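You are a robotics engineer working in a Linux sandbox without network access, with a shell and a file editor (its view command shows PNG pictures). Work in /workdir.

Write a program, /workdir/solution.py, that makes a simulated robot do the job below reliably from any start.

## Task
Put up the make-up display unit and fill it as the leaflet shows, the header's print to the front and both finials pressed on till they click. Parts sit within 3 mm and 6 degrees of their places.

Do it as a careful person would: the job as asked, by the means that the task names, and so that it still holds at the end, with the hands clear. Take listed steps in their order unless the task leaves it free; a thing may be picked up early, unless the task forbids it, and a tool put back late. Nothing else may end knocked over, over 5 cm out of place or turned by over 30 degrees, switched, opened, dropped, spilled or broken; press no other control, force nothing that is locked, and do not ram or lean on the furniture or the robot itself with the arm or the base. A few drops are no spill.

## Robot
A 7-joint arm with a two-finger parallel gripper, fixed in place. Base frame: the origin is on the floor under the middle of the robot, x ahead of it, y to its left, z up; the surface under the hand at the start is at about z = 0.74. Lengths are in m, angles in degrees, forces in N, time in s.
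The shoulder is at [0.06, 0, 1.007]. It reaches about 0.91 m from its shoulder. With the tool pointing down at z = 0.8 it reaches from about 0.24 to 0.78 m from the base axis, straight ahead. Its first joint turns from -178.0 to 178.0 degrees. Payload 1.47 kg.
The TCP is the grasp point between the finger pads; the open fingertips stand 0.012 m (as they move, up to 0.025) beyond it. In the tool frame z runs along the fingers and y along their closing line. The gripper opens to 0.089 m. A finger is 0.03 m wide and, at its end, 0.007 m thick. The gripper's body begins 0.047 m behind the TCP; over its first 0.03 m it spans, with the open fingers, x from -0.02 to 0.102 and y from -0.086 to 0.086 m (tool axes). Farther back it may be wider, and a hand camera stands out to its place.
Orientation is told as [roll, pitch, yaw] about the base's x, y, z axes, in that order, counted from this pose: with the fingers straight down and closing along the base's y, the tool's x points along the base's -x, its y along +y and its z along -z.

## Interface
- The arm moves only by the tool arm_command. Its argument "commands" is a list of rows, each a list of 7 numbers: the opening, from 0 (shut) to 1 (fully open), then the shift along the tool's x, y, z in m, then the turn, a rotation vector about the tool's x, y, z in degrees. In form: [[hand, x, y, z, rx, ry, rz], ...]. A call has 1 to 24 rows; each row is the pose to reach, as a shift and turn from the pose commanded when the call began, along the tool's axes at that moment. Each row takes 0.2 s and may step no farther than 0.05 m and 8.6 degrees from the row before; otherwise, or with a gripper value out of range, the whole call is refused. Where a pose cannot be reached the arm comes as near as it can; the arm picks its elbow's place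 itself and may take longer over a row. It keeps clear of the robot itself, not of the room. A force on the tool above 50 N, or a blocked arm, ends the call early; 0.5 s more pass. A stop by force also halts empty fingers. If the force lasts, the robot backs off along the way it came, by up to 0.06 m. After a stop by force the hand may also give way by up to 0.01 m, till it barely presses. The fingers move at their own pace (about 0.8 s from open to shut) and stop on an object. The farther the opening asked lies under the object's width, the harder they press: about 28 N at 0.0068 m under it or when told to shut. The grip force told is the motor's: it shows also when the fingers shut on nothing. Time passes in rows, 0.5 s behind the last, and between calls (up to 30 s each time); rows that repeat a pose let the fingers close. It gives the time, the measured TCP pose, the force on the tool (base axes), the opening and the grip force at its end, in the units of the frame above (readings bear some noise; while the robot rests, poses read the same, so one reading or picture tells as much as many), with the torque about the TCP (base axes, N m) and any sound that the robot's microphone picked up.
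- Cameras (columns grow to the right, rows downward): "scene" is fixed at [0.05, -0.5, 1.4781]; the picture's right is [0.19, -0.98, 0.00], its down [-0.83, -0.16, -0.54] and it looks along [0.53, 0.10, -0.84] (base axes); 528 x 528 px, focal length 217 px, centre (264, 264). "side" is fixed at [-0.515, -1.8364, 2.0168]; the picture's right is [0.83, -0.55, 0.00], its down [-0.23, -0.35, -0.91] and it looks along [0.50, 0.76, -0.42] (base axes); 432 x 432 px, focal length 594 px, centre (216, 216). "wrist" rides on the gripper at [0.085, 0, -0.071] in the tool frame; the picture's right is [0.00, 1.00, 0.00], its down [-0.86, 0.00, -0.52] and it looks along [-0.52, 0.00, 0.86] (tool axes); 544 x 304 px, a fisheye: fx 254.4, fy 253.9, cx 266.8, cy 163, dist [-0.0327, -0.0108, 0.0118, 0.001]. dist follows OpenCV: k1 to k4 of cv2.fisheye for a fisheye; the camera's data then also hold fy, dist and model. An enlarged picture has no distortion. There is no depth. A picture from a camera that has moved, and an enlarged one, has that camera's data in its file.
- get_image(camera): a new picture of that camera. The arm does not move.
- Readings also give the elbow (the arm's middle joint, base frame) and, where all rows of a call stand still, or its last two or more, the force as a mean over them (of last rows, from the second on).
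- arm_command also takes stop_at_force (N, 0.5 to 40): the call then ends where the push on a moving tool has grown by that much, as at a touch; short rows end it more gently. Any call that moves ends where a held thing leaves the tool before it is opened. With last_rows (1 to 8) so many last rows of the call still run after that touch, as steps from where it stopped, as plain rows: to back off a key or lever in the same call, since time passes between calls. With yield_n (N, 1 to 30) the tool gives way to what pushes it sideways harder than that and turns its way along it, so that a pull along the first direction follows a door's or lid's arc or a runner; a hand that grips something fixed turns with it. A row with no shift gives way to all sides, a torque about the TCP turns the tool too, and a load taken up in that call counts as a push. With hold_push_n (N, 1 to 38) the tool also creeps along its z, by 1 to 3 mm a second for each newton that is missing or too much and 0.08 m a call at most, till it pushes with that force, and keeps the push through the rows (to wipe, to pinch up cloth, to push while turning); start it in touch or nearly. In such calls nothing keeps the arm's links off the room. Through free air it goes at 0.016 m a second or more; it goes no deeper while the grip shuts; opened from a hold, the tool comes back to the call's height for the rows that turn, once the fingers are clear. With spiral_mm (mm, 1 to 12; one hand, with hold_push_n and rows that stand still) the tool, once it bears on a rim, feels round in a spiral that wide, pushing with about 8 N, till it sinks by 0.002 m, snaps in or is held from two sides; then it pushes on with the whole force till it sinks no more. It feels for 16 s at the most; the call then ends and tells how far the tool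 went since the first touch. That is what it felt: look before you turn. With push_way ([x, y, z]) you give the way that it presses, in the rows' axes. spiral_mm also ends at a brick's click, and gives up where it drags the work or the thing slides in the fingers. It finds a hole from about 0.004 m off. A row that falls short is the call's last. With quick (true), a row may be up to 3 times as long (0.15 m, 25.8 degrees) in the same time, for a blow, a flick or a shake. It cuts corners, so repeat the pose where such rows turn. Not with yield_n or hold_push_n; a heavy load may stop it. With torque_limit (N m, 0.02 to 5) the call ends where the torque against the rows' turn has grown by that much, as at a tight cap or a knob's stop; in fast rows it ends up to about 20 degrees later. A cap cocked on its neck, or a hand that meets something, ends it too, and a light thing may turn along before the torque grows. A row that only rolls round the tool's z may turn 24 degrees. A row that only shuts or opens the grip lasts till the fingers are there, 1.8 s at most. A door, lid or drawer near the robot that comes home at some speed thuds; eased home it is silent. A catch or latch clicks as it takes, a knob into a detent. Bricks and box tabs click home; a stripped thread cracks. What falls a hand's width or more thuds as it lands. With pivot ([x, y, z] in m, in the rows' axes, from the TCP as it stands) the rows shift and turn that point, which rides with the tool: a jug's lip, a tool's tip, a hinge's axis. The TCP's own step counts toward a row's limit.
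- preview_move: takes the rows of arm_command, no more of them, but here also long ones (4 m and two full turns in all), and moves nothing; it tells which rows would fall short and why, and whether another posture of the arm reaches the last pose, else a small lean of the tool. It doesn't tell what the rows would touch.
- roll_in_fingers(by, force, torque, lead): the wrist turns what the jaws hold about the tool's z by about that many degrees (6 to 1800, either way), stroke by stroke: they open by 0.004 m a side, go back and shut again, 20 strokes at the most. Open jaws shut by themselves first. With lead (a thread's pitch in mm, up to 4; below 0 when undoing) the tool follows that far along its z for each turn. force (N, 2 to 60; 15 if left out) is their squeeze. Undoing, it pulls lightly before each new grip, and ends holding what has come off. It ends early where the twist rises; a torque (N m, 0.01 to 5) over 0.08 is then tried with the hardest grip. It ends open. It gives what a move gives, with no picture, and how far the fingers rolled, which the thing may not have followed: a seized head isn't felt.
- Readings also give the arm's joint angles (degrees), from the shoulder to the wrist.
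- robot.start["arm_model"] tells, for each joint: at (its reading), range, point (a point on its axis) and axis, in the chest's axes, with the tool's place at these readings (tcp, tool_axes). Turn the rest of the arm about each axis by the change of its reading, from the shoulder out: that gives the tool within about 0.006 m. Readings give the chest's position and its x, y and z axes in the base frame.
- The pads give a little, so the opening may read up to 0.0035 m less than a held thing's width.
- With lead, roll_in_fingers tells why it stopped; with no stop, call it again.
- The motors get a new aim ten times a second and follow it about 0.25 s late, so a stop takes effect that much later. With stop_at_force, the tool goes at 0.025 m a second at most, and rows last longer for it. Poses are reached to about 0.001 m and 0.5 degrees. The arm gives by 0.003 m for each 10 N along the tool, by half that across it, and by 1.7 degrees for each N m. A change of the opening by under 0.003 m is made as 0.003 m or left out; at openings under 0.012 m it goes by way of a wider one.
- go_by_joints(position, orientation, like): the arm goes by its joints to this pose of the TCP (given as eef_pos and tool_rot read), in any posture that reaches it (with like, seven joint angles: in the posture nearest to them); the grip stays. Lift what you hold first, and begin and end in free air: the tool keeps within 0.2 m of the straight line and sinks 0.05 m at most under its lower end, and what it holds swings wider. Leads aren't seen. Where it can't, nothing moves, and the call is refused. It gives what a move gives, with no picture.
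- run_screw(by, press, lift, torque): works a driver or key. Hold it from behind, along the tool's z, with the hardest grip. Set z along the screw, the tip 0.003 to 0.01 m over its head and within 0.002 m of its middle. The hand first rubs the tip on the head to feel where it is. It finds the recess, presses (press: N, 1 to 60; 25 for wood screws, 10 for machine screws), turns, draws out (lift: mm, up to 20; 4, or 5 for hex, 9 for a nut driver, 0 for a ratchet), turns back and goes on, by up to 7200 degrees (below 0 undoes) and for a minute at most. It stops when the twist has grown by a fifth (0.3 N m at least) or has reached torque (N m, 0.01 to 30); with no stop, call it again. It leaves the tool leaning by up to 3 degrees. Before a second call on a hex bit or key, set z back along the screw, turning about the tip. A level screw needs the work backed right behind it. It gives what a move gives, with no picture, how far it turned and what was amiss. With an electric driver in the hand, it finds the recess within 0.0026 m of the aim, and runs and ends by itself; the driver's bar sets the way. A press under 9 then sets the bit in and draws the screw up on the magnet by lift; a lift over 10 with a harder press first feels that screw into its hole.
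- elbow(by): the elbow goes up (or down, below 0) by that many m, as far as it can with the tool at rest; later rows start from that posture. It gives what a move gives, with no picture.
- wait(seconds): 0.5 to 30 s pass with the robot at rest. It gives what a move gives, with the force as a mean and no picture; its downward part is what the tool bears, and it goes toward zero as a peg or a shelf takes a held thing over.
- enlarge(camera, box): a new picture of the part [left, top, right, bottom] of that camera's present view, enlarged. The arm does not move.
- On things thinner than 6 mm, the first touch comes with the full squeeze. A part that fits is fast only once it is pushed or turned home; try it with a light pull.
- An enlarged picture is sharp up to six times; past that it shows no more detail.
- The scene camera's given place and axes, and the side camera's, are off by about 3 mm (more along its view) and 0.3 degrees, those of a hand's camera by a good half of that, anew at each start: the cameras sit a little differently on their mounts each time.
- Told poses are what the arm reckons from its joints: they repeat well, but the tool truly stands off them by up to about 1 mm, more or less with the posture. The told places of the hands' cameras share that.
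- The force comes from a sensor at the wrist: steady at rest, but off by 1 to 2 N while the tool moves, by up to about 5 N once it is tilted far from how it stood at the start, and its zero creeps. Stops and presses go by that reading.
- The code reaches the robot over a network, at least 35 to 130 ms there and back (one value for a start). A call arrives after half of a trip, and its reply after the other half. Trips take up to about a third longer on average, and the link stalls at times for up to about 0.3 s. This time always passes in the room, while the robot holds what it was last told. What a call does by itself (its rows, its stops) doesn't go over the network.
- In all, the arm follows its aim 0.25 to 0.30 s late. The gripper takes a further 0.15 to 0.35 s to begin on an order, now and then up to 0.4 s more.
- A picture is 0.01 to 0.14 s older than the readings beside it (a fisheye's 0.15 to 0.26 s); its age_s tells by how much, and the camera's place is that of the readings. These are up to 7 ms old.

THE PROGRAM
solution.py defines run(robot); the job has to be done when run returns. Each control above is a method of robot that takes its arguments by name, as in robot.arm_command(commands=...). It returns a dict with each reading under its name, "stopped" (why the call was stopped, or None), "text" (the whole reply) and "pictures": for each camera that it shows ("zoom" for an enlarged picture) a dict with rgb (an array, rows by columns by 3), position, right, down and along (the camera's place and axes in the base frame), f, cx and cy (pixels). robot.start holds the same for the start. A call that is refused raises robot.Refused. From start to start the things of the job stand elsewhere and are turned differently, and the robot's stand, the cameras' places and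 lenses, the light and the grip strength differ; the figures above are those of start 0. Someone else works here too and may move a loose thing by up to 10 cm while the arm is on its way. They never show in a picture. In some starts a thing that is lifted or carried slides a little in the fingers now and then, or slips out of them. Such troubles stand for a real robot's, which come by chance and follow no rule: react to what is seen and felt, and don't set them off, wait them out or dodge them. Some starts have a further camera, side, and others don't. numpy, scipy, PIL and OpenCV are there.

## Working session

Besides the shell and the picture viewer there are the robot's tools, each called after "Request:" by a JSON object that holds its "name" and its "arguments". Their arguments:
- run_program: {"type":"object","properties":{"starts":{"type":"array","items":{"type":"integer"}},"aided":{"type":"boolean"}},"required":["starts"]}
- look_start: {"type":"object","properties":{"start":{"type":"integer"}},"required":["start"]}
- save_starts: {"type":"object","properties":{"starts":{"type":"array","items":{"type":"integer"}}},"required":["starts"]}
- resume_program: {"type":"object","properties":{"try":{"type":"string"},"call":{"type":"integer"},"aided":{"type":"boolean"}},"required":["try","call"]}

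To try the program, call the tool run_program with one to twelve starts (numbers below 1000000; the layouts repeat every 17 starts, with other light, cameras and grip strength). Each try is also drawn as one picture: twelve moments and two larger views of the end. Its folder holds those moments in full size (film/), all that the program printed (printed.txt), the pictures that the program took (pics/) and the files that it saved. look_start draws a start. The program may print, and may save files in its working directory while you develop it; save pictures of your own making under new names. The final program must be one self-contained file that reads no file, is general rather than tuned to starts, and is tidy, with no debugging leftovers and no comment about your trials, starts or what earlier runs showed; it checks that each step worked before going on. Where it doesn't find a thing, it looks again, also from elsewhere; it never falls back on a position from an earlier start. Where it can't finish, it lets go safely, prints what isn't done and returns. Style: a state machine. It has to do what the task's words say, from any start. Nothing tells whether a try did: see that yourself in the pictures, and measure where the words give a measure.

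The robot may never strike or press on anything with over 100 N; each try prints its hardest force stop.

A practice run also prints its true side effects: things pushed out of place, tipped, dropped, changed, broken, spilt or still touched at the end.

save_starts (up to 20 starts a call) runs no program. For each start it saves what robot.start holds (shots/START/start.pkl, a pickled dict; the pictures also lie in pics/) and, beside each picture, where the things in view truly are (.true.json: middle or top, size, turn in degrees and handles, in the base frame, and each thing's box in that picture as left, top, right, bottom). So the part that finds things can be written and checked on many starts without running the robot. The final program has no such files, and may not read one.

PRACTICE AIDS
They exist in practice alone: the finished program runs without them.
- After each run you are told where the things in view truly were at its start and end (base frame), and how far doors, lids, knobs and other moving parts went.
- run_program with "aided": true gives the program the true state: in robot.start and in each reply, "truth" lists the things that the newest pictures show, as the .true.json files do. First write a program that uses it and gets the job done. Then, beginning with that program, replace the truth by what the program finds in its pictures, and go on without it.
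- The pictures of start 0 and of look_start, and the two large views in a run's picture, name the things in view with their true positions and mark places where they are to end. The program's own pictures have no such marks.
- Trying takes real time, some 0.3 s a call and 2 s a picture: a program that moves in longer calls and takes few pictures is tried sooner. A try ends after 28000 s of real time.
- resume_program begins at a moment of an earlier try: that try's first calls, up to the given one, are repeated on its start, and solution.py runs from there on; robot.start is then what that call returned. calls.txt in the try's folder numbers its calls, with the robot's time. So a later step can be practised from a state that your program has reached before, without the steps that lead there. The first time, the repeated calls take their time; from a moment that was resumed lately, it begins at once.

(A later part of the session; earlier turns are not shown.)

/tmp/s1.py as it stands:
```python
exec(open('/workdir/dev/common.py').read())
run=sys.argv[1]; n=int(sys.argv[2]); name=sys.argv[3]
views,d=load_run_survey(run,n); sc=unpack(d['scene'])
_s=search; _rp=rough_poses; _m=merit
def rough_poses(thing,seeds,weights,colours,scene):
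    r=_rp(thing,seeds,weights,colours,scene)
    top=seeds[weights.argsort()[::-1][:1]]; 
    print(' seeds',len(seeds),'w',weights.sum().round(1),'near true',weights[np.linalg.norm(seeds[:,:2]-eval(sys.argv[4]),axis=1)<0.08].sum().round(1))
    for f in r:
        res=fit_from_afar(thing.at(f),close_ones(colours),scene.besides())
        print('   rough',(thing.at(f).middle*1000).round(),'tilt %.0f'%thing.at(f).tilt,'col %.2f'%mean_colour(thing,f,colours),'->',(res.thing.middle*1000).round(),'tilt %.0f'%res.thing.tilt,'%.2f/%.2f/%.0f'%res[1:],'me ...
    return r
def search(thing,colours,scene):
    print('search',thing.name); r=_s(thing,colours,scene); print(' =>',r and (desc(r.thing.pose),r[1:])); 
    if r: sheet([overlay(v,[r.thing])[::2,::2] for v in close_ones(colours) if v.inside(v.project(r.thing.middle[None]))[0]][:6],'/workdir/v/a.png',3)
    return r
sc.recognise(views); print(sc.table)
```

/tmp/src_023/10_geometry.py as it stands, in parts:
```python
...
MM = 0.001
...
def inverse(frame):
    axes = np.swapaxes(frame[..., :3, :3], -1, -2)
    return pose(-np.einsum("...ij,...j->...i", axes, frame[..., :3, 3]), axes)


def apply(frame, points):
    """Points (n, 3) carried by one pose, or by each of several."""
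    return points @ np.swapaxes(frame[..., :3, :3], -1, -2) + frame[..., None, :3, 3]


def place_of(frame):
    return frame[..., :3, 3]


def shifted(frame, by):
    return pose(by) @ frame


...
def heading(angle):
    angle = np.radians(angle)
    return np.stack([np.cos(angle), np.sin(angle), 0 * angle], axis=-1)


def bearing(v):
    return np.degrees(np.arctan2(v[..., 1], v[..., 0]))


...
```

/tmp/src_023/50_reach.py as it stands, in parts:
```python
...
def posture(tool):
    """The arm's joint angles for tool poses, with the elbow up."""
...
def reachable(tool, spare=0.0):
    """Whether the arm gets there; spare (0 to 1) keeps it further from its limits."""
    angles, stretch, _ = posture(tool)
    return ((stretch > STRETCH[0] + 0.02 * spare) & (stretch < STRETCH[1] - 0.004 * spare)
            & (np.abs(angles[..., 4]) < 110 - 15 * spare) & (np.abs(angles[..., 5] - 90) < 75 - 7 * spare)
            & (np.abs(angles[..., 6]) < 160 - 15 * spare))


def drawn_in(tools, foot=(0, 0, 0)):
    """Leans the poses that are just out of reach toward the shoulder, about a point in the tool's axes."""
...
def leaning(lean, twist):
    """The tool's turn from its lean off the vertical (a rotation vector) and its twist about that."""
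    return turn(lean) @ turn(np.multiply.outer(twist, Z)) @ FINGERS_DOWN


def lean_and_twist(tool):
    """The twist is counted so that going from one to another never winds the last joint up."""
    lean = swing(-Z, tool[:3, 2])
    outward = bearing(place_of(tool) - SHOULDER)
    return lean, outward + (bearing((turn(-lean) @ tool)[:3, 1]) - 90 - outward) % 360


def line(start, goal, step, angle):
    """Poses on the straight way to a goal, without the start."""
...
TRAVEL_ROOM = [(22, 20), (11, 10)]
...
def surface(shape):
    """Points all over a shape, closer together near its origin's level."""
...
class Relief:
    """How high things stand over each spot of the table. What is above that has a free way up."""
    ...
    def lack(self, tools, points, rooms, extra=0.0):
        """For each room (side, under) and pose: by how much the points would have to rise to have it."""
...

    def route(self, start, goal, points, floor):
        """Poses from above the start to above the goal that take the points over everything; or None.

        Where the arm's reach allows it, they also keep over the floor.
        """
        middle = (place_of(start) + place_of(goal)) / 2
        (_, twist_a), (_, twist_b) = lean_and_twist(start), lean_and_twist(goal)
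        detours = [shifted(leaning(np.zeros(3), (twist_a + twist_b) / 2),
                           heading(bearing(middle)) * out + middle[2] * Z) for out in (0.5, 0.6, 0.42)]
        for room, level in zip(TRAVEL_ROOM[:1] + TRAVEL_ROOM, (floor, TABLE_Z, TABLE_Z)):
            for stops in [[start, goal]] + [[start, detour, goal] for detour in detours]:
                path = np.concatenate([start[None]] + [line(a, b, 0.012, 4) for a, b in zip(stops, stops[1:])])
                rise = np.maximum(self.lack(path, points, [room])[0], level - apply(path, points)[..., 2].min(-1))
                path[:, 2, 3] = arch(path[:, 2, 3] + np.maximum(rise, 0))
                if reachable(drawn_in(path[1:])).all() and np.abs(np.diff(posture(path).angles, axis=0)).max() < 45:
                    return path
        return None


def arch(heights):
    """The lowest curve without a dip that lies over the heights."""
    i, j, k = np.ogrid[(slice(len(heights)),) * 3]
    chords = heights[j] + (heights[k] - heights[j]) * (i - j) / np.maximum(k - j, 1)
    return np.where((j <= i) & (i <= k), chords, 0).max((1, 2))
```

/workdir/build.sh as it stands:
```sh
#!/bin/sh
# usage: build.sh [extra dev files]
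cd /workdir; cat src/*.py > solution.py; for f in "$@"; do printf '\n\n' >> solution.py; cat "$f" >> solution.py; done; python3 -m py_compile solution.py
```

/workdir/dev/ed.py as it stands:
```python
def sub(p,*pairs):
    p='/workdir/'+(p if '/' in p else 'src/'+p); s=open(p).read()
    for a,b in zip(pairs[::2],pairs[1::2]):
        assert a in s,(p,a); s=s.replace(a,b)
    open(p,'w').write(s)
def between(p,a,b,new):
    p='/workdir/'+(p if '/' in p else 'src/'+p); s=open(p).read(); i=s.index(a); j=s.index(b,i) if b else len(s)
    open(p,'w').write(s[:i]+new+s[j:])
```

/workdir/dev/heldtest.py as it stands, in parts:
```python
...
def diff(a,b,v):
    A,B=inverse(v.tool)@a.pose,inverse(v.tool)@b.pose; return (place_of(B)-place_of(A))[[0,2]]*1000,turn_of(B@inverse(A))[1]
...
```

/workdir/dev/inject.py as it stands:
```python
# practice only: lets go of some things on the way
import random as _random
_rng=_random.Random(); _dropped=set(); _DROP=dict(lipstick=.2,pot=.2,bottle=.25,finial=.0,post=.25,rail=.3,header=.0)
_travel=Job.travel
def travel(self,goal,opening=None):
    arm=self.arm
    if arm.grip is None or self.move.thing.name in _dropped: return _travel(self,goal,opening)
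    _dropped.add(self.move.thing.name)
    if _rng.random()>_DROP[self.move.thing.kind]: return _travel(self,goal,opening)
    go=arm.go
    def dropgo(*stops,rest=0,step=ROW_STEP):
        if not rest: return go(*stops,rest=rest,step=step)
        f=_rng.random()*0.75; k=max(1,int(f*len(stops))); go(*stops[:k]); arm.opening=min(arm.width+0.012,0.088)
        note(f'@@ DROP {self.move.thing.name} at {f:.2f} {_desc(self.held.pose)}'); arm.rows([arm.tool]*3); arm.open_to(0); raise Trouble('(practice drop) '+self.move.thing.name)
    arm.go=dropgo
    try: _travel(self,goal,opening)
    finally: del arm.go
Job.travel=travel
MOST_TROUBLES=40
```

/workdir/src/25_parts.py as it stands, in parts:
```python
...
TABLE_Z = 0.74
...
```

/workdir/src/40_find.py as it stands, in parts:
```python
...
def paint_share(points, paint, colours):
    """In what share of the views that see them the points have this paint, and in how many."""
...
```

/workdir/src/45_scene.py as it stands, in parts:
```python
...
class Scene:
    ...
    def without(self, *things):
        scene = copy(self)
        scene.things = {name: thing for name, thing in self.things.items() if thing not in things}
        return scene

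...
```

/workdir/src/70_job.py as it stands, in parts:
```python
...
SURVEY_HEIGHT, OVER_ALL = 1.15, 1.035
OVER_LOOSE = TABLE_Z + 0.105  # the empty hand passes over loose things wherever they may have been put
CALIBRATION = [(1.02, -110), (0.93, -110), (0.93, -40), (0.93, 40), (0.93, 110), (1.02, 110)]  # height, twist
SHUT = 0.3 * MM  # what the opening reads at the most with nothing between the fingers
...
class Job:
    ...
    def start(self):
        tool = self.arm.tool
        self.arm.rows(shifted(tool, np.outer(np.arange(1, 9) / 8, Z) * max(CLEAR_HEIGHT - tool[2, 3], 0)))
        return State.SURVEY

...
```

View /workdir/v/a.png

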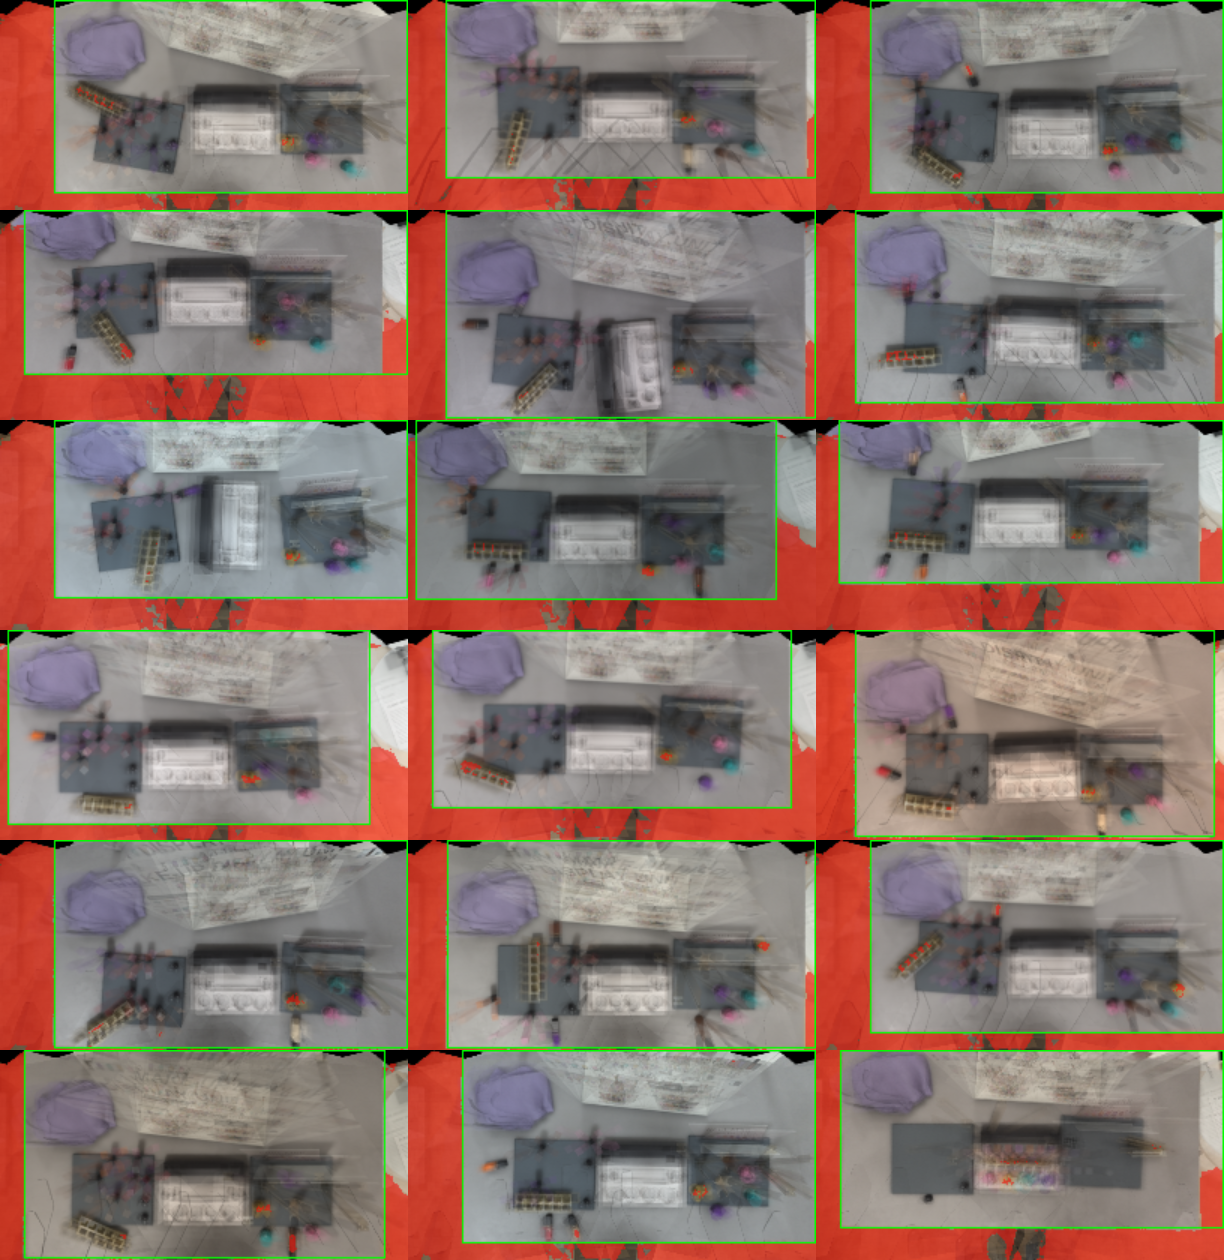

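```bash
cd /workdir && cat > /tmp/e1.py <<'EOF'
exec(open('/workdir/dev/ed.py').read())
between('40_find.py','    wood, seen = paint_share(grid, "floor", colours)',None,'''    wood, seen = paint_share(grid, "floor", colours)
    patches = ndimage.label(np.pad(wood > 0.4, 1, constant_values=True))[0]
    floor = (patches == patches[0, 0])[1:-1, 1:-1]  # brass has its colour too, but doesn't reach the area's rim
    spans, strip = [], abs(axes[1]) < 0.4
    for i, ticks in enumerate(axes):
        bare, shown = (np.compress(strip, mask, 1 - i).sum(1 - i) for mask in (floor, seen > 0))
        runs = ndimage.label(bare < (0.3, 0.12)[i] * (shown + 1))[0]
        strip = runs == np.bincount(runs[runs > 0]).argmax()
        spans.append(ticks[strip][[0, -1]])
    return np.array(spans).T
''')
EOF
python3 /tmp/e1.py; python3 /tmp/t1.py | tr ';' '\n' | awk '{printf "%s %s %s %s|", $1,$2,$4,$5}' | tr -d '[],'
```

```text
1700 305 -700 475|1701 355 -670 530|1702 305 -700 475|1703 400 -615 575|1704 255 -665 525|1705 305 -670 525|1706 355 -700 475|1707 350 -565 630|1708 405 -620 580|1709 300 -570 630|1710 355 -615 575|1711 260 -665 525|1712 255 -700 475|1713 255 -665 525|1714 305 -700 475|1715 250 -620 575|1716 305 -700 475|022_start111 255 -670 525|022_start112 255 -670 525|022_start121 255 -700 475|022_start122 255 -700 475|022_start141 305 -700 475|022_start142 305 -700 475|022_start151 255 -615 580|022_start152 255 -615 580|022_start191 300 -700 475|022_start192 305 -700 475|022_start211 255 -670 525|022_start212 255 -670 525|022_start231 355 -700 480|022_start232 355 -700 480|023_start171 305 -700 480|023_start172 305 -700 480|023_start271 355 -620 575|023_start272 355 -620 575|023_start291 255 -700 475|023_start292 255 -700 475|023_start311 305 -700 475|023_start312 300 -700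 475|023_start321 250 -620 575|023_start322 250 -620 580|023_start361 300 -700 475|023_start362 300 -700 480|023_start401 355 -700 475|023_start402 350 -700 475|024_start401 355 -700 475|024_start402 350 -700 475|025_start401 355 -700 475|025_start402 355 -700 475|026_start171 305 -700 480|027_start271 355 -620 575|028_start271 355 -620 575|028_start272 355 -620 575|   |
```

```bash
cd /workdir && python3 /tmp/s1.py 028_start27 2 'right post' '[0.62,-0.419]' | tail -12; cat dev/simplan.py; grep -n 'TRAVEL_ROOM\|\.route(' src/*.py dev/sim*.py
```

```text
 => ('[ 607.  -291.5  740.3] tilt 0.2 yaw 88.0', (np.float64(0.5293359438615546), np.float64(0.4532419216756638), np.float64(354.5)))
search right post
 seeds 266429 w 4326.2 near true 3470.9
   rough [ 618. -419.  772.] tilt 75 col 1.94 -> [ 618. -419.  770.] tilt 74 0.44/0.30/648 merit 3.58
   rough [ 620. -420.  774.] tilt 71 col 1.88 -> [ 620. -420.  773.] tilt 72 0.38/0.36/668 merit 3.66
   rough [ 620. -417.  777.] tilt 73 col 1.88 -> [ 619. -417.  775.] tilt 73 0.29/0.26/602 merit 0.00
   rough [ 625. -419.  759.] tilt 90 col 1.53 -> [ 624. -419.  758.] tilt 89 0.36/0.24/726 merit 1.88
   rough [ 622. -426.  759.] tilt 90 col 1.43 -> [ 623. -425.  759.] tilt 93 0.41/0.32/620 merit 3.16
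   rough [ 624. -426.  757.] tilt 90 col 1.27 -> [ 623. -425.  756.] tilt 92 0.42/0.35/618 merit 3.41
 => ('[ 613.1 -488.4  751.6] tilt 76.3 yaw 89.1', (np.float64(0.7509734537467723), np.float64(0.6251310276155354), np.float64(676.8916083916083)))
[[ 0.355 -0.62 ]
 [ 0.945  0.575]]
exec(open('/workdir/dev/common.py').read())
class R: start={}
def step(j,tool):
    sc=j.scene; j.surveyed=True
    if j.choose() is not State.APPROACH: return None
    m=j.move; up=approach(m.pick,LOOK_HEIGHT); pts=hand_around(m.hold)
    r1=Relief(sc).route(tool,up,pts[::2],OVER_LOOSE); del sc.things[m.thing.name]
    r2=Relief(sc).route(shifted(m.pick,0.025*Z),shifted(m.place,((m.seat.depth if m.seat else 0)+HOVER)*Z),np.vstack([pts,apply(inverse(m.hold.grip),surface(m.thing.shape))])[::2],TABLE_Z)
    sc.put(after(m) if m.hold.width else m.thing.at(rested(m.thing.shape,after(m).pose,sc)))
    if not m.seat: j.setbacks[m.thing.name]+=1
    return m,f"{m.thing.name}{'' if m.seat else '>DRAG%s'%(place_of(m.place-m.pick)[:2]*1000).round() if not m.hold.width else '>down' if sc.things[m.thing.name].tilt>45 else '>up'} m{m.mark:.1f} l{m.hold.lean}"+' NOROUTE1'*(r1 is None)+' NOROUTE2'*(r2 is None)
if __name__=='__main__':
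  for s in map(int,sys.argv[1].split(',')):
    j=Job(R()); j.scene=sc=sv_scene(s); j.clicked={s.name for s in SEATS}; t0=time.time(); out=[]; tool=Job.survey_poses(0)[2]
    for _ in range(40):
        r=step(j,tool)
        if not r: break
        m,txt=r; tool=shifted(m.place,0.04*Z)
        if m.mark<float(os.environ.get('M',4)) or not m.seat or 'NOR' in txt or m.hold.lean>15 or m.thing.kind=='header': out.append(txt+(' off%.0f'%(m.hold.grip[0,3]*1000) if m.thing.kind=='header' else ''))
    print(s,'%.0fs'%(time.time()-t0),'UNDONE',[x.name for x in SEATS if not sc.occupant(x)],[x.name for x in SEATS[-2:] if sc.occupant(x) and not plan_pressing(sc,x)],'; '.join(out),flush=True)
src/50_reach.py:89:TRAVEL_ROOM = [(22, 20), (11, 10)]
src/50_reach.py:180:        for room, level in zip(TRAVEL_ROOM[:1] + TRAVEL_ROOM, (floor, TABLE_Z, TABLE_Z)):
src/55_plan.py:101:    rise = relief.lack(tools[index], np.vstack([points[::3], carried]), TRAVEL_ROOM[-1:])[0]
src/70_job.py:385:        path = Relief(self.scene).route(arm.tool, goal, points[::2], OVER_LOOSE if arm.grip is None else TABLE_Z)
dev/simplan.py:7:    r1=Relief(sc).route(tool,up,pts[::2],OVER_LOOSE); del sc.things[m.thing.name]
dev/simplan.py:8:    r2=Relief(sc).route(shifted(m.pick,0.025*Z),shifted(m.place,((m.seat.depth if m.seat else 0)+HOVER)*Z),np.vstack([pts,apply(inverse(m.hold.grip),surface(m.thing.shape))])[::2],TABLE_Z)
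```

```bash
cd /workdir && cat > /tmp/e1.py <<'EOF'
exec(open('/workdir/dev/ed.py').read())
between('50_reach.py','    def route(self','def arch(','''    def route(self, start, goal, points, laden):
        """Poses from above the start to above the goal that take the points over everything; or None."""
        middle = (place_of(start) + place_of(goal)) / 2
        (_, twist_a), (_, twist_b) = lean_and_twist(start), lean_and_twist(goal)
        detours = [shifted(leaning(np.zeros(3), (twist_a + twist_b) / 2),
                           heading(bearing(middle)) * out + middle[2] * Z) for out in (0.5, 0.6, 0.42)]
        best, best_want = None, np.inf
        for stops in [[start, goal]] + [[start, detour, goal] for detour in detours]:
            path = np.concatenate([start[None]] + [line(a, b, 0.012, 4) for a, b in zip(stops, stops[1:])])
            path, want = self._raised(path, points, laden)
            if want < best_want - 3 * MM and np.abs(np.diff(posture(path).angles, axis=0)).max() < 45:
                best, best_want = path, want
            if best_want < 3 * MM:
                break
        return best

    def _raised(self, path, points, laden):
        """The path with as much of the wanted room as the arm's reach allows, and how much is missing on average."""
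        needed, wanted = self.lack(path, points, [LEAST_ROOM, LADEN_ROOM if laden else TRAVEL_ROOM])
        if not laden:
            wanted = np.maximum(wanted, OVER_LOOSE - apply(path, points)[..., 2].min(-1))
        low, high = (arch(path[:, 2, 3] + np.maximum(rise, 0)) for rise in (needed, wanted))
        tiers = shifted(path, (np.linspace(high, low, 8) - path[:, 2, 3])[..., None] * Z)
        within_reach = reachable(drawn_in(tiers.reshape(-1, 4, 4))).reshape(len(tiers), -1)
        within_reach[-1, 0] = True
        path = tiers[within_reach.argmax(0), np.arange(len(path))]
        return path, (high - path[:, 2, 3]).mean() if within_reach.any(0).all() else np.inf


''')
sub('50_reach.py','TRAVEL_ROOM = [(22, 20), (11, 10)]','''LEAST_ROOM, TRAVEL_ROOM, LADEN_ROOM = (11, 10), (22, 20), (22, 38)  # a held thing may come to hang lower
OVER_LOOSE = TABLE_Z + 0.105  # the empty hand passes over loose things wherever they may have been put''')
sub('55_plan.py','TRAVEL_ROOM[-1:]','[LEAST_ROOM]')
sub('70_job.py','OVER_LOOSE = TABLE_Z + 0.105  # the empty hand passes over loose things wherever they may have been put\n','',
 'points[::2], OVER_LOOSE if arm.grip is None else TABLE_Z)','points[::2], laden=arm.grip is not None)')
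sub('dev/simplan.py','pts[::2],OVER_LOOSE)','pts[::2],False)','[::2],TABLE_Z)','[::2],True)',"+' NOROUTE2'*(r2 is None)","+' NOROUTE2'*(r2 is None)+('' if r2 is None or (c:=-Relief(sc.without(sc.things[m.thing.name])).lack(r2,apply(inverse(m.hold.grip),surface(m.thing.shape)),[(5,0)])[0]*1000).min()>30 else f' NORoom {c.min():.0f}@{c.argmin()}/{len(c)} end {c[-1]:.0f}')")
EOF
python3 /tmp/e1.py; export OMP_NUM_THREADS=1; (python3 dev/simplan.py 1700,1701,1702,1703,1704,1705,1706,1707 > /tmp/a1.txt 2>&1 &  python3 dev/simplan.py 1708,1709,1710,1711,1712,1713,1714,1715,1716 > /tmp/a2.txt 2>&1; wait); cat /tmp/a1.txt /tmp/a2.txt
```

```text
1700 15s UNDONE [] [] header m9.6 l0 off-20
1701 19s UNDONE [] [] light bottle>up m3.3 l45; purple pot>up m8.2 l15; header m8.1 l15 off-6
1702 15s UNDONE [] [] beige lipstick>up m4.9 l75; header m9.7 l0 off-20
1703 14s UNDONE [] [] red lipstick>up m5.4 l60; header m7.4 l15 NORoom 26@7/27 end 38 off-6
1704 18s UNDONE [] [] brown lipstick>up m4.8 l75; purple lipstick>up m-0.6 l60; header m12.8 l0 off0
1705 44s UNDONE [] [] orange lipstick>down m5.8 l105; orange lipstick>up m5.8 l45; red lipstick>down m-2.1 l75; red lipstick>up m6.0 l75; gold pot>up m10.2 l15; header m12.2 l0 off0
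1706 14s UNDONE [] [] purple lipstick>up m5.0 l75; right post m4.2 l30; header m8.6 l15 off-6
1707 19s UNDONE [] [] pink lipstick>up m5.2 l60; dark bottle>up m4.5 l60; header m12.0 l0 off0
1708 33s UNDONE [] [] pink lipstick>up m5.4 l60; orange lipstick>up m4.0 l60; beige lipstick>down m-4.7 l135; beige lipstick m2.7 l30; header m5.9 l15 off-26
1709 23s UNDONE [] [] orange lipstick>down m6.0 l105; orange lipstick>up m6.0 l45; teal pot>up m9.9 l15; header m12.1 l0 off0
1710 13s UNDONE [] [] header m7.8 l15 off-6
1711 19s UNDONE [] [] red lipstick>up m5.9 l75; purple lipstick>up m1.6 l75; light bottle>up m5.4 l60; header m12.3 l0 off0
1712 16s UNDONE [] [] light bottle>up m5.4 l60; header m12.4 l0 off0
1713 32s UNDONE [] [] brown lipstick>down m5.9 l90; brown lipstick m2.7 l30; purple lipstick>down m5.8 l105; purple lipstick>up m5.8 l60; right post>up m12.9 l0; gold pot>up m4.3 l30; header m12.3 l0 off0
1714 18s UNDONE [] [] beige lipstick>up m5.0 l75; pink pot>up m11.6 l15; header m11.6 l0 off0
1715 14s UNDONE [] [] dark bottle>up m5.4 l60; header m12.2 l0 off0
1716 38s UNDONE [] [] orange lipstick>up m5.9 l75; red lipstick>down m5.8 l90; red lipstick>up m5.8 l45; beige lipstick>down m5.8 l105; beige lipstick>up m5.8 l60; pink pot>up m11.0 l15; header m9.7 l0 off-20
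```

```bash
cd /workdir && ./build.sh dev/rec.py dev/trace.py dev/inject.py && echo built
```

```text
built
```

Request:
{"name": "run_program", "arguments": {"starts": [41,42,43,44,45,46,47], "aided": true}}

```text
start 41: the program ran to its end; ended at 1261 s after 963 calls; force stops 0; side effects: none; picture: runs/029_start41/film.png
truly, at the start (base frame, m): tester unit base middle [0.582, 0.03, 0.763], turned -90.0 degrees; lipstick rail middle [0.522, 0.35, 0.764], turned -92.0 degrees; beige tester lipstick middle [0.645, 0.469, 0.777], turned -180.0 degrees; pink tester lipstick middle [0.435, 0.378, 0.749], turned -25.0 degrees; orange tester lipstick middle [0.696, 0.438, 0.785], turned -139.0 degrees; red tester lipstick middle [0.455, 0.292, 0.777], turned -89.0 degrees; purple tester lipstick middle [0.566, 0.217, 0.785], turned -86.0 degrees; brown tester lipstick middle [0.637, 0.376, 0.785], turned 16.0 degrees; pink shadow pot middle [0.479, -0.247, 0.76], turned -176.0 degrees; gold shadow pot middle [0.457, -0.146, 0.758], turned 39.0 degrees; teal shadow pot middle [0.517, -0.362, 0.76], turned -90.0 degrees; purple shadow pot middle [0.608, -0.221, 0.76], turned -110.0 degrees; light foundation bottle middle [0.548, -0.28, 0.792], turned -116.0 degrees; dark foundation bottle middle [0.412, -0.311, 0.754], turned -90.0 degrees; grooved post middle [0.607, -0.16, 0.818], turned -90.0 degrees; grooved post middle [0.607, -0.36, 0.818], turned -90.0 degrees
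truly, at the end (base frame, m): tester unit base middle [0.582, 0.03, 0.763], turned -90.0 degrees; lipstick rail middle [0.579, 0.029, 0.769], turned -90.0 degrees; beige tester lipstick middle [0.579, 0.099, 0.798], turned 90.0 degrees; pink tester lipstick middle [0.579, 0.072, 0.798], turned -1.0 degrees; orange tester lipstick middle [0.579, 0.043, 0.798], turned 180.0 degrees; red tester lipstick middle [0.579, 0.015, 0.798], turned -180.0 degrees; purple tester lipstick middle [0.578, -0.013, 0.798], turned -90.0 degrees; brown tester lipstick middle [0.579, -0.041, 0.798], turned 0.0 degrees; pink shadow pot middle [0.518, 0.12, 0.766], turned -146.0 degrees; gold shadow pot middle [0.518, 0.061, 0.766], turned 175.0 degrees; teal shadow pot middle [0.519, 0.0, 0.766], turned -45.0 degrees; purple shadow pot middle [0.518, -0.061, 0.766], turned -121.0 degrees; light foundation bottle middle [0.578, 0.141, 0.797], turned 132.0 degrees; dark foundation bottle middle [0.578, -0.08, 0.797], turned -54.0 degrees; grooved post middle [0.65, 0.135, 0.823], turned -90.0 degrees; grooved post middle [0.65, -0.075, 0.823], turned -89.0 degrees
carry: (practice drop) rail
carry: (practice drop) beige lipstick
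approach: the purple lipstick isn't where it was
approach: the purple lipstick isn't where it was
approach: the purple lipstick isn't where it was
approach: the purple lipstick isn't where it was
carry: (practice drop) purple lipstick
carry: (practice drop) light bottle
carry: (practice drop) dark bottle
grasp: the hand met something on its way down to the light bottle
The display unit is up and filled.

start 42: the program ran to its end; ended at 1167 s after 868 calls; force stops 0; side effects: tester pot0 on the floor; picture: runs/029_start42/film.png
truly, at the start (base frame, m): tester unit base middle [0.632, -0.02, 0.763], turned -90.0 degrees; lipstick rail middle [0.551, 0.308, 0.764], turned -94.0 degrees; beige tester lipstick middle [0.798, 0.328, 0.754], turned -101.0 degrees; pink tester lipstick middle [0.465, 0.426, 0.749], turned 152.0 degrees; orange tester lipstick middle [0.464, 0.296, 0.749], turned -95.0 degrees; red tester lipstick middle [0.665, 0.228, 0.785], turned 58.0 degrees; purple tester lipstick middle [0.732, 0.231, 0.785], turned -174.0 degrees; brown tester lipstick middle [0.618, 0.255, 0.785], turned 133.0 degrees; pink shadow pot middle [0.492, -0.33, 0.752], turned -37.0 degrees; gold shadow pot middle [0.567, -0.208, 0.76], turned -90.0 degrees; teal shadow pot middle [0.526, -0.4, 0.76], turned -12.0 degrees; purple shadow pot middle [0.567, -0.276, 0.76], turned -90.0 degrees; light foundation bottle middle [0.593, -0.352, 0.792], turned -98.0 degrees; dark foundation bottle middle [0.658, -0.306, 0.792], turned 105.0 degrees; grooved post middle [0.657, -0.21, 0.818], turned -90.0 degrees; grooved post middle [0.657, -0.41, 0.818], turned -90.0 degrees
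truly, at the end (base frame, m): tester unit base middle [0.632, -0.02, 0.763], turned -90.0 degrees; lipstick rail middle [0.629, -0.021, 0.769], turned 90.0 degrees; beige tester lipstick middle [0.629, 0.049, 0.798], turned -180.0 degrees; pink tester lipstick middle [0.628, 0.021, 0.798], turned 90.0 degrees; orange tester lipstick middle [0.629, -0.007, 0.798], turned 0.0 degrees; red tester lipstick middle [0.628, -0.034, 0.798], turned 90.0 degrees; purple tester lipstick middle [0.629, -0.063, 0.798], turned -180.0 degrees; brown tester lipstick middle [0.628, -0.091, 0.798], turned 0.0 degrees; pink shadow pot middle [0.252, 0.314, 0.019], turned 2.0 degrees; gold shadow pot middle [0.569, 0.01, 0.766], turned -56.0 degrees; teal shadow pot middle [0.569, -0.051, 0.766], turned 35.0 degrees; purple shadow pot middle [0.568, -0.11, 0.766], turned -62.0 degrees; light foundation bottle middle [0.628, 0.09, 0.797], turned 101.0 degrees; dark foundation bottle middle [0.628, -0.131, 0.797], turned 52.0 degrees; grooved post middle [0.7, 0.085, 0.823], turned -90.0 degrees; grooved post middle [0.7, -0.125, 0.823], turned -90.0 degrees
carry: (practice drop) red lipstick
carry: (practice drop) orange lipstick
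approach: the brown lipstick isn't where it was
carry: (practice drop) light bottle
carry: (practice drop) pink pot
carry: (practice drop) purple pot
Not in place: pink pot

start 43: the program ran to its end; ended at 1026 s after 803 calls; force stops 0; side effects: none; picture: runs/029_start43/film.png
truly, at the start (base frame, m): tester unit base middle [0.532, 0.03, 0.763], turned -90.0 degrees; lipstick rail middle [0.379, 0.296, 0.756], turned 86.0 degrees; beige tester lipstick middle [0.529, 0.378, 0.785], turned -43.0 degrees; pink tester lipstick middle [0.587, 0.322, 0.785], turned 141.0 degrees; orange tester lipstick middle [0.594, 0.507, 0.749], turned -5.0 degrees; red tester lipstick middle [0.583, 0.221, 0.785], turned -148.0 degrees; purple tester lipstick middle [0.576, 0.38, 0.785], turned 112.0 degrees; brown tester lipstick middle [0.661, 0.319, 0.777], turned 102.0 degrees; pink shadow pot middle [0.409, -0.347, 0.757], turned -161.0 degrees; gold shadow pot middle [0.463, -0.167, 0.76], turned -87.0 degrees; teal shadow pot middle [0.589, -0.241, 0.76], turned 147.0 degrees; purple shadow pot middle [0.493, -0.218, 0.76], turned -93.0 degrees; light foundation bottle middle [0.554, -0.311, 0.792], turned 103.0 degrees; dark foundation bottle middle [0.477, -0.312, 0.792], turned -162.0 degrees; grooved post middle [0.553, -0.165, 0.818], turned -87.0 degrees; grooved post middle [0.563, -0.365, 0.818], turned -87.0 degrees
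truly, at the end (base frame, m): tester unit base middle [0.532, 0.03, 0.763], turned -90.0 degrees; lipstick rail middle [0.455, 0.31, 0.835], turned -159.0 degrees; beige tester lipstick middle [0.529, 0.378, 0.785], turned -43.0 degrees; pink tester lipstick middle [0.587, 0.322, 0.785], turned 141.0 degrees; orange tester lipstick middle [0.594, 0.507, 0.749], turned -5.0 degrees; red tester lipstick middle [0.583, 0.221, 0.785], turned -148.0 degrees; purple tester lipstick middle [0.576, 0.38, 0.785], turned 112.0 degrees; brown tester lipstick middle [0.661, 0.319, 0.777], turned 102.0 degrees; pink shadow pot middle [0.469, 0.121, 0.766], turned 14.0 degrees; gold shadow pot middle [0.468, 0.061, 0.766], turned -15.0 degrees; teal shadow pot middle [0.469, 0.0, 0.766], turned -116.0 degrees; purple shadow pot middle [0.468, -0.06, 0.766], turned -96.0 degrees; light foundation bottle middle [0.529, 0.14, 0.797], turned 168.0 degrees; dark foundation bottle middle [0.529, -0.08, 0.797], turned -152.0 degrees; grooved post middle [0.6, -0.075, 0.823], turned -90.0 degrees; grooved post middle [0.6, 0.135, 0.823], turned -90.0 degrees
carry: (practice drop) rail
grasp: the fingers didn't close on the rail
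grasp: the fingers didn't close on the rail
grasp: the fingers didn't close on the rail
grasp: the fingers didn't close on the rail
grasp: the fingers didn't close on the rail
set_down: the rail didn't meet the ground where it should
set_down: the rail didn't meet the ground where it should
carry: (practice drop) dark bottle
carry: (practice drop) left post
Not in place: rail, beige lipstick, pink lipstick, orange lipstick, red lipstick, purple lipstick, brown lipstick

start 44: the program ran to its end; ended at 836 s after 616 calls; force stops 0; side effects: none; picture: runs/029_start44/film.png
truly, at the start (base frame, m): tester unit base middle [0.578, -0.018, 0.763], turned -91.0 degrees; lipstick rail middle [0.476, 0.39, 0.764], turned 70.0 degrees; beige tester lipstick middle [0.477, 0.198, 0.785], turned -158.0 degrees; pink tester lipstick middle [0.647, 0.226, 0.785], turned 10.0 degrees; orange tester lipstick middle [0.562, 0.302, 0.785], turned 144.0 degrees; red tester lipstick middle [0.616, 0.368, 0.785], turned 119.0 degrees; purple tester lipstick middle [0.637, 0.161, 0.785], turned 51.0 degrees; brown tester lipstick middle [0.578, 0.443, 0.777], turned 115.0 degrees; pink shadow pot middle [0.571, -0.371, 0.76], turned 87.0 degrees; gold shadow pot middle [0.533, -0.198, 0.76], turned -12.0 degrees; teal shadow pot middle [0.5, -0.405, 0.76], turned -113.0 degrees; purple shadow pot middle [0.442, -0.329, 0.752], turned 106.0 degrees; light foundation bottle middle [0.664, -0.342, 0.792], turned 60.0 degrees; dark foundation bottle middle [0.607, -0.285, 0.792], turned -12.0 degrees; grooved post middle [0.636, -0.218, 0.818], turned -94.0 degrees; grooved post middle [0.624, -0.418, 0.818], turned -94.0 degrees
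truly, at the end (base frame, m): tester unit base middle [0.578, -0.018, 0.763], turned -91.0 degrees; lipstick rail middle [0.574, -0.019, 0.769], turned -91.0 degrees; beige tester lipstick middle [0.576, 0.052, 0.798], turned 179.0 degrees; pink tester lipstick middle [0.576, 0.023, 0.798], turned 179.0 degrees; orange tester lipstick middle [0.575, -0.005, 0.798], turned -1.0 degrees; red tester lipstick middle [0.575, -0.033, 0.798], turned -91.0 degrees; purple tester lipstick middle [0.574, -0.061, 0.798], turned -91.0 degrees; brown tester lipstick middle [0.574, -0.089, 0.798], turned -91.0 degrees; pink shadow pot middle [0.517, 0.073, 0.766], turned 97.0 degrees; gold shadow pot middle [0.515, 0.013, 0.766], turned 42.0 degrees; teal shadow pot middle [0.514, -0.047, 0.766], turned -79.0 degrees; purple shadow pot middle [0.513, -0.107, 0.766], turned 144.0 degrees; light foundation bottle middle [0.576, 0.091, 0.797], turned 162.0 degrees; dark foundation bottle middle [0.571, -0.128, 0.797], turned 73.0 degrees; grooved post middle [0.648, 0.085, 0.823], turned -91.0 degrees; grooved post middle [0.644, -0.125, 0.823], turned -91.0 degrees
carry: (practice drop) brown lipstick
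carry: (practice drop) light bottle
carry: (practice drop) dark bottle
The display unit is up and filled.

start 45: the program ran to its end; ended at 963 s after 710 calls; force stops 0; side effects: none; picture: runs/029_start45/film.png
truly, at the start (base frame, m): tester unit base middle [0.489, -0.071, 0.763], turned -88.0 degrees; lipstick rail middle [0.378, 0.278, 0.764], turned -96.0 degrees; beige tester lipstick middle [0.431, 0.185, 0.785], turned 70.0 degrees; pink tester lipstick middle [0.61, 0.369, 0.777], turned 99.0 degrees; orange tester lipstick middle [0.551, 0.226, 0.785], turned 91.0 degrees; red tester lipstick middle [0.469, 0.41, 0.749], turned 74.0 degrees; purple tester lipstick middle [0.653, 0.208, 0.749], turned -74.0 degrees; brown tester lipstick middle [0.596, 0.262, 0.785], turned -62.0 degrees; pink shadow pot middle [0.384, -0.454, 0.76], turned 75.0 degrees; gold shadow pot middle [0.418, -0.242, 0.76], turned -179.0 degrees; teal shadow pot middle [0.336, -0.375, 0.752], turned 53.0 degrees; purple shadow pot middle [0.485, -0.397, 0.76], turned -2.0 degrees; light foundation bottle middle [0.314, -0.293, 0.754], turned -90.0 degrees; dark foundation bottle middle [0.478, -0.318, 0.792], turned -74.0 degrees; grooved post middle [0.507, -0.26, 0.818], turned -90.0 degrees; grooved post middle [0.507, -0.46, 0.818], turned -90.0 degrees
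truly, at the end (base frame, m): tester unit base middle [0.489, -0.071, 0.763], turned -88.0 degrees; lipstick rail middle [0.485, -0.072, 0.769], turned 92.0 degrees; beige tester lipstick middle [0.482, -0.002, 0.798], turned 2.0 degrees; pink tester lipstick middle [0.483, -0.03, 0.798], turned 2.0 degrees; orange tester lipstick middle [0.484, -0.058, 0.798], turned -88.0 degrees; red tester lipstick middle [0.485, -0.086, 0.798], turned 2.0 degrees; purple tester lipstick middle [0.486, -0.114, 0.798], turned 92.0 degrees; brown tester lipstick middle [0.487, -0.142, 0.798], turned -87.0 degrees; pink shadow pot middle [0.422, 0.016, 0.766], turned 133.0 degrees; gold shadow pot middle [0.425, -0.044, 0.766], turned -120.0 degrees; teal shadow pot middle [0.426, -0.103, 0.766], turned -40.0 degrees; purple shadow pot middle [0.429, -0.164, 0.766], turned 179.0 degrees; light foundation bottle middle [0.481, 0.038, 0.797], turned 126.0 degrees; dark foundation bottle middle [0.489, -0.181, 0.797], turned -61.0 degrees; grooved post middle [0.646, 0.024, 0.754], turned -153.0 degrees; grooved post middle [0.553, 0.036, 0.823], turned -88.0 degrees
carry: (practice drop) light bottle
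grasp: the hand met something on its way down to the light bottle
carry: (practice drop) purple pot
carry: (practice drop) left post
approach: the arm didn't get where it should (it fell short)
Not in place: rail, beige lipstick, pink lipstick, orange lipstick, red lipstick, purple lipstick, brown lipstick, light bottle, dark bottle, pink pot, gold pot, teal pot, purple pot, left post, right post, header, left finial, right finial

start 46: the program ran to its end; ended at 1447 s after 1052 calls; force stops 0; side effects: none; picture: runs/029_start46/film.png
truly, at the start (base frame, m): tester unit base middle [0.482, -0.12, 0.763], turned -90.0 degrees; lipstick rail middle [0.359, 0.286, 0.764], turned 125.0 degrees; beige tester lipstick middle [0.391, 0.125, 0.785], turned 139.0 degrees; pink tester lipstick middle [0.549, 0.201, 0.785], turned -117.0 degrees; orange tester lipstick middle [0.551, 0.158, 0.785], turned -82.0 degrees; red tester lipstick middle [0.45, 0.212, 0.785], turned 124.0 degrees; purple tester lipstick middle [0.566, 0.288, 0.785], turned 138.0 degrees; brown tester lipstick middle [0.413, 0.172, 0.785], turned -63.0 degrees; pink shadow pot middle [0.38, -0.432, 0.76], turned -25.0 degrees; gold shadow pot middle [0.426, -0.309, 0.76], turned -93.0 degrees; teal shadow pot middle [0.477, -0.448, 0.76], turned -153.0 degrees; purple shadow pot middle [0.44, -0.518, 0.76], turned -106.0 degrees; light foundation bottle middle [0.315, -0.325, 0.754], turned 87.0 degrees; dark foundation bottle middle [0.527, -0.393, 0.792], turned -33.0 degrees; grooved post middle [0.515, -0.315, 0.818], turned -93.0 degrees; grooved post middle [0.505, -0.515, 0.818], turned -93.0 degrees
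truly, at the end (base frame, m): tester unit base middle [0.482, -0.12, 0.763], turned -90.0 degrees; lipstick rail middle [0.479, -0.121, 0.769], turned -90.0 degrees; beige tester lipstick middle [0.479, -0.051, 0.798], turned -90.0 degrees; pink tester lipstick middle [0.479, -0.079, 0.798], turned 90.0 degrees; orange tester lipstick middle [0.479, -0.107, 0.798], turned -90.0 degrees; red tester lipstick middle [0.479, -0.135, 0.798], turned 0.0 degrees; purple tester lipstick middle [0.479, -0.163, 0.798], turned 0.0 degrees; brown tester lipstick middle [0.479, -0.191, 0.798], turned -90.0 degrees; pink shadow pot middle [0.418, -0.03, 0.766], turned 31.0 degrees; gold shadow pot middle [0.419, -0.09, 0.766], turned -74.0 degrees; teal shadow pot middle [0.419, -0.151, 0.766], turned 160.0 degrees; purple shadow pot middle [0.418, -0.211, 0.766], turned -113.0 degrees; light foundation bottle middle [0.479, -0.01, 0.797], turned 0.0 degrees; dark foundation bottle middle [0.479, -0.23, 0.797], turned -69.0 degrees; grooved post middle [0.55, -0.225, 0.823], turned -90.0 degrees; grooved post middle [0.55, -0.016, 0.823], turned -90.0 degrees
carry: the arm didn't get where it should (stopped in row 4: the held thing left the tool; the commanded pose is now the measured one)
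carry: (practice drop) rail
carry: (practice drop) pink lipstick
carry: the arm didn't get where it should (stopped in row 2: the held thing left the tool; the commanded pose is now the measured one)
carry: (practice drop) beige lipstick
carry: the arm didn't get where it should (stopped in row 2: the held thing left the tool; the commanded pose is now the measured one)
carry: the arm didn't get where it should (stopped in row 6: the held thing left the tool; the commanded pose is now the measured one)
carry: (practice drop) pink pot
carry: (practice drop) teal pot
carry: (practice drop) left post
The display unit is up and filled.

start 47: the program ran to its end; ended at 1022 s after 736 calls; force stops 0; side effects: none; picture: runs/029_start47/film.png
truly, at the start (base frame, m): tester unit base middle [0.482, -0.07, 0.763], turned -90.0 degrees; lipstick rail middle [0.529, 0.227, 0.764], turned 1.0 degrees; beige tester lipstick middle [0.58, 0.103, 0.785], turned -39.0 degrees; pink tester lipstick middle [0.376, 0.242, 0.785], turned 10.0 degrees; orange tester lipstick middle [0.422, 0.369, 0.777], turned 100.0 degrees; red tester lipstick middle [0.541, 0.108, 0.785], turned 147.0 degrees; purple tester lipstick middle [0.317, 0.164, 0.749], turned 4.0 degrees; brown tester lipstick middle [0.635, 0.162, 0.749], turned 10.0 degrees; pink shadow pot middle [0.379, -0.404, 0.758], turned 87.0 degrees; gold shadow pot middle [0.602, -0.507, 0.758], turned -153.0 degrees; teal shadow pot middle [0.436, -0.463, 0.76], turned -91.0 degrees; purple shadow pot middle [0.449, -0.378, 0.76], turned 163.0 degrees; light foundation bottle middle [0.554, -0.326, 0.792], turned 5.0 degrees; dark foundation bottle middle [0.353, -0.314, 0.784], turned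 -163.0 degrees; grooved post middle [0.528, -0.262, 0.818], turned -91.0 degrees; grooved post middle [0.526, -0.462, 0.818], turned -91.0 degrees
truly, at the end (base frame, m): tester unit base middle [0.482, -0.07, 0.763], turned -90.0 degrees; lipstick rail middle [0.478, -0.07, 0.769], turned -90.0 degrees; beige tester lipstick middle [0.478, 0.001, 0.798], turned 0.0 degrees; pink tester lipstick middle [0.478, -0.028, 0.798], turned -90.0 degrees; orange tester lipstick middle [0.478, -0.057, 0.798], turned 1.0 degrees; red tester lipstick middle [0.478, -0.084, 0.798], turned 1.0 degrees; purple tester lipstick middle [0.479, -0.113, 0.798], turned -180.0 degrees; brown tester lipstick middle [0.478, -0.14, 0.798], turned 90.0 degrees; pink shadow pot middle [0.418, 0.02, 0.766], turned -93.0 degrees; gold shadow pot middle [0.417, -0.04, 0.766], turned -134.0 degrees; teal shadow pot middle [0.418, -0.1, 0.766], turned -43.0 degrees; purple shadow pot middle [0.418, -0.161, 0.766], turned -98.0 degrees; light foundation bottle middle [0.479, 0.04, 0.797], turned 108.0 degrees; dark foundation bottle middle [0.477, -0.18, 0.797], turned 141.0 degrees; grooved post middle [0.55, 0.035, 0.823], turned -90.0 degrees; grooved post middle [0.55, -0.175, 0.823], turned -90.0 degrees
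carry: (practice drop) beige lipstick
carry: (practice drop) purple lipstick
carry: (practice drop) dark bottle
grasp: the fingers didn't close on the purple pot
The display unit is up and filled.
```

```bash
cd /workdir && N=$(grep -n 'DROP left post' runs/029_start45/log.txt | head -1 | cut -d: -f1); sed -n "$N,\$p" runs/029_start45/log.txt | grep -E '^(==|!!|@@|   plan|   locate|   held|   mount|     base|     left post|     right post)' | cut -c1-250 | head -50; N=$(grep -n 'fell short' runs/029_start45/log.txt | head -1 | cut -d: -f1); sed -n "$((N-5)),$((N+6))p" runs/029_start45/log.txt | cut -c1-330
```

```text
@@ DROP left post at 0.55 [ 532.4 -101.6  858.2] tilt 0.3 yaw -88.5
!! TROUBLE (practice drop) left post
== recover after #570 left post
== survey after #571 
   mount [ 0.43  0.95 -0.46] [-0.1   0.02 -0.  ] cpu 15 missing []
     base [490.2 -70.9 739.9] tilt 0.0 yaw -87.6
     right post [ 509.4 -461.4  748. ] tilt 0.0 yaw -88.8
     left post [679.9 -38.3 754.2] tilt 89.8 yaw -153.1
== choose after #601 
   plan right post -> left post mark 12.9 lean 0 w 0.022 grip [  0.   0. 130.] q7 -47/2 cpu 0.5
== approach after #601 right post
   locate right post [ 508.4 -460.3  748. ] tilt 0.1 yaw -89.4 moved [-1.   1.2  0. ] share 0.83/0.83/140
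== grasp after #604 right post
== carry after #607 right post
== align after #611 right post
   held foot shift [ 0.19  0.03 -0.18] turn [ 0.13  0.2  -0.01] share 0.94/0.95/103 ok=True
   locate base [490.5 -71.1 740.1] tilt 0.1 yaw -87.4 moved [ 0.3 -0.1  0.2] share 0.81/0.77/81
   held foot shift [-0.04 -0.02  0.22] turn [ 0.03  0.02 -0.  ] share 0.83/0.80/103 ok=True
   locate base [490.8 -71.1 740. ] tilt 0.1 yaw -87.6 moved [ 0.3 -0.  -0.1] share 0.78/0.76/65
== insert after #615 right post
== release after #616 right post
   locate right post [554.1  36.6 752.9] tilt 0.1 yaw -87.7 moved [0.3 0.  0.3] share 0.91/0.90/124
== choose after #619 right post
   plan left post -> None mark -3.6 lean 45 w 0.018000000000000002 grip [-31.   0.  80.] q7 80/-4 cpu 4.0
== approach after #619 left post
   locate left post [678.4 -38.5 754. ] tilt 89.5 yaw -153.5 moved [-1.4 -0.2  0.1] share 0.86/0.86/33
!! TROUBLE the arm didn't get where it should (it fell short)
== recover after #624 left post
== survey after #624 
   mount [ 0.43  0.95 -0.46] [-0.1   0.02 -0.  ] cpu 46 missing ['base']
     left post [679.5 -38.3 754.1] tilt 89.4 yaw -153.6
     right post [554.1  36.6 752.9] tilt 0.1 yaw -87.7
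== finish after #709 
#621 arm_command {'n': 12, 'last': [0.3034, 0.1374, -0.0138, 0.0586, -57.1485, 15.4832, 43.5541]} -> t857.1 p[0.6902, 0.0566, 0.8795] r[50.8, 32.4, 150.1] F[-1.7, 1.8, 0.0] w0.0272 q[26, 65, -7, 44, -43, 101, 70] stop=None | mean force: [-1.6, 1.72, 0.05] joints allow a turn about the tool's z of: [110.0, -250.0]
#622 get_image 
#623 enlarge [123, 107, 319, 303]
   locate left post [678.4 -38.5 754. ] tilt 89.5 yaw -153.5 moved [-1.4 -0.2  0.1] share 0.86/0.86/33
#624 arm_command {'n': 6, 'last': [0.3034, -0.0385, -0.0447, 0.0379, 0.1444, -0.1699, -0.3674]} -> t859.0 p[0.7085, 0.0658, 0.8451] r[48.3, 33.4, 149.2] F[-1.6, 1.7, -0.2] w0.0272 q[27, 79, -17, 25, -34, 102, 66] stop=None | out of reach, approached as far as the arm can: row 2 (row 2: the arm is stretched; short by 0.01 m and 1
!! TROUBLE the arm didn't get where it should (it fell short)
== recover after #624 left post
== survey after #624 
#625 arm_command {'n': 2, 'last': [0.3034, 0.0254, 0.0288, -0.0257, 3.053, 0.2414, 3.2971]} -> t860.3 p[0.7084, 0.0657, 0.8923] r[43.6, 35.9, 146.3] F[-1.7, 2.0, 0.0] w0.0272 q[29, 65, -16, 42, -35, 96, 71] stop=None | joints allow a turn about the tool's z of: [110.0, -250.0]
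#626 arm_command {'n': 13, 'last': [1.0, 0.0674, 0.0596, -0.1637, 62.2398, -9.728, -39.1875]} -> t863.5 p[0.7146, 0.1453, 1.0607] r[-5.4, 14.3, -178.3] F[-0.4, 1.7, -0.6] w0.0888 q[4, 28, 11, 68, -3, 69, 11] stop=None | mean force: [-0.32, 1.58, -0.25] joints allow a turn about the tool's z of: [170.0, -200.0]
#627 get_image 
#628 enlarge [116, 4, 416, 304]
```

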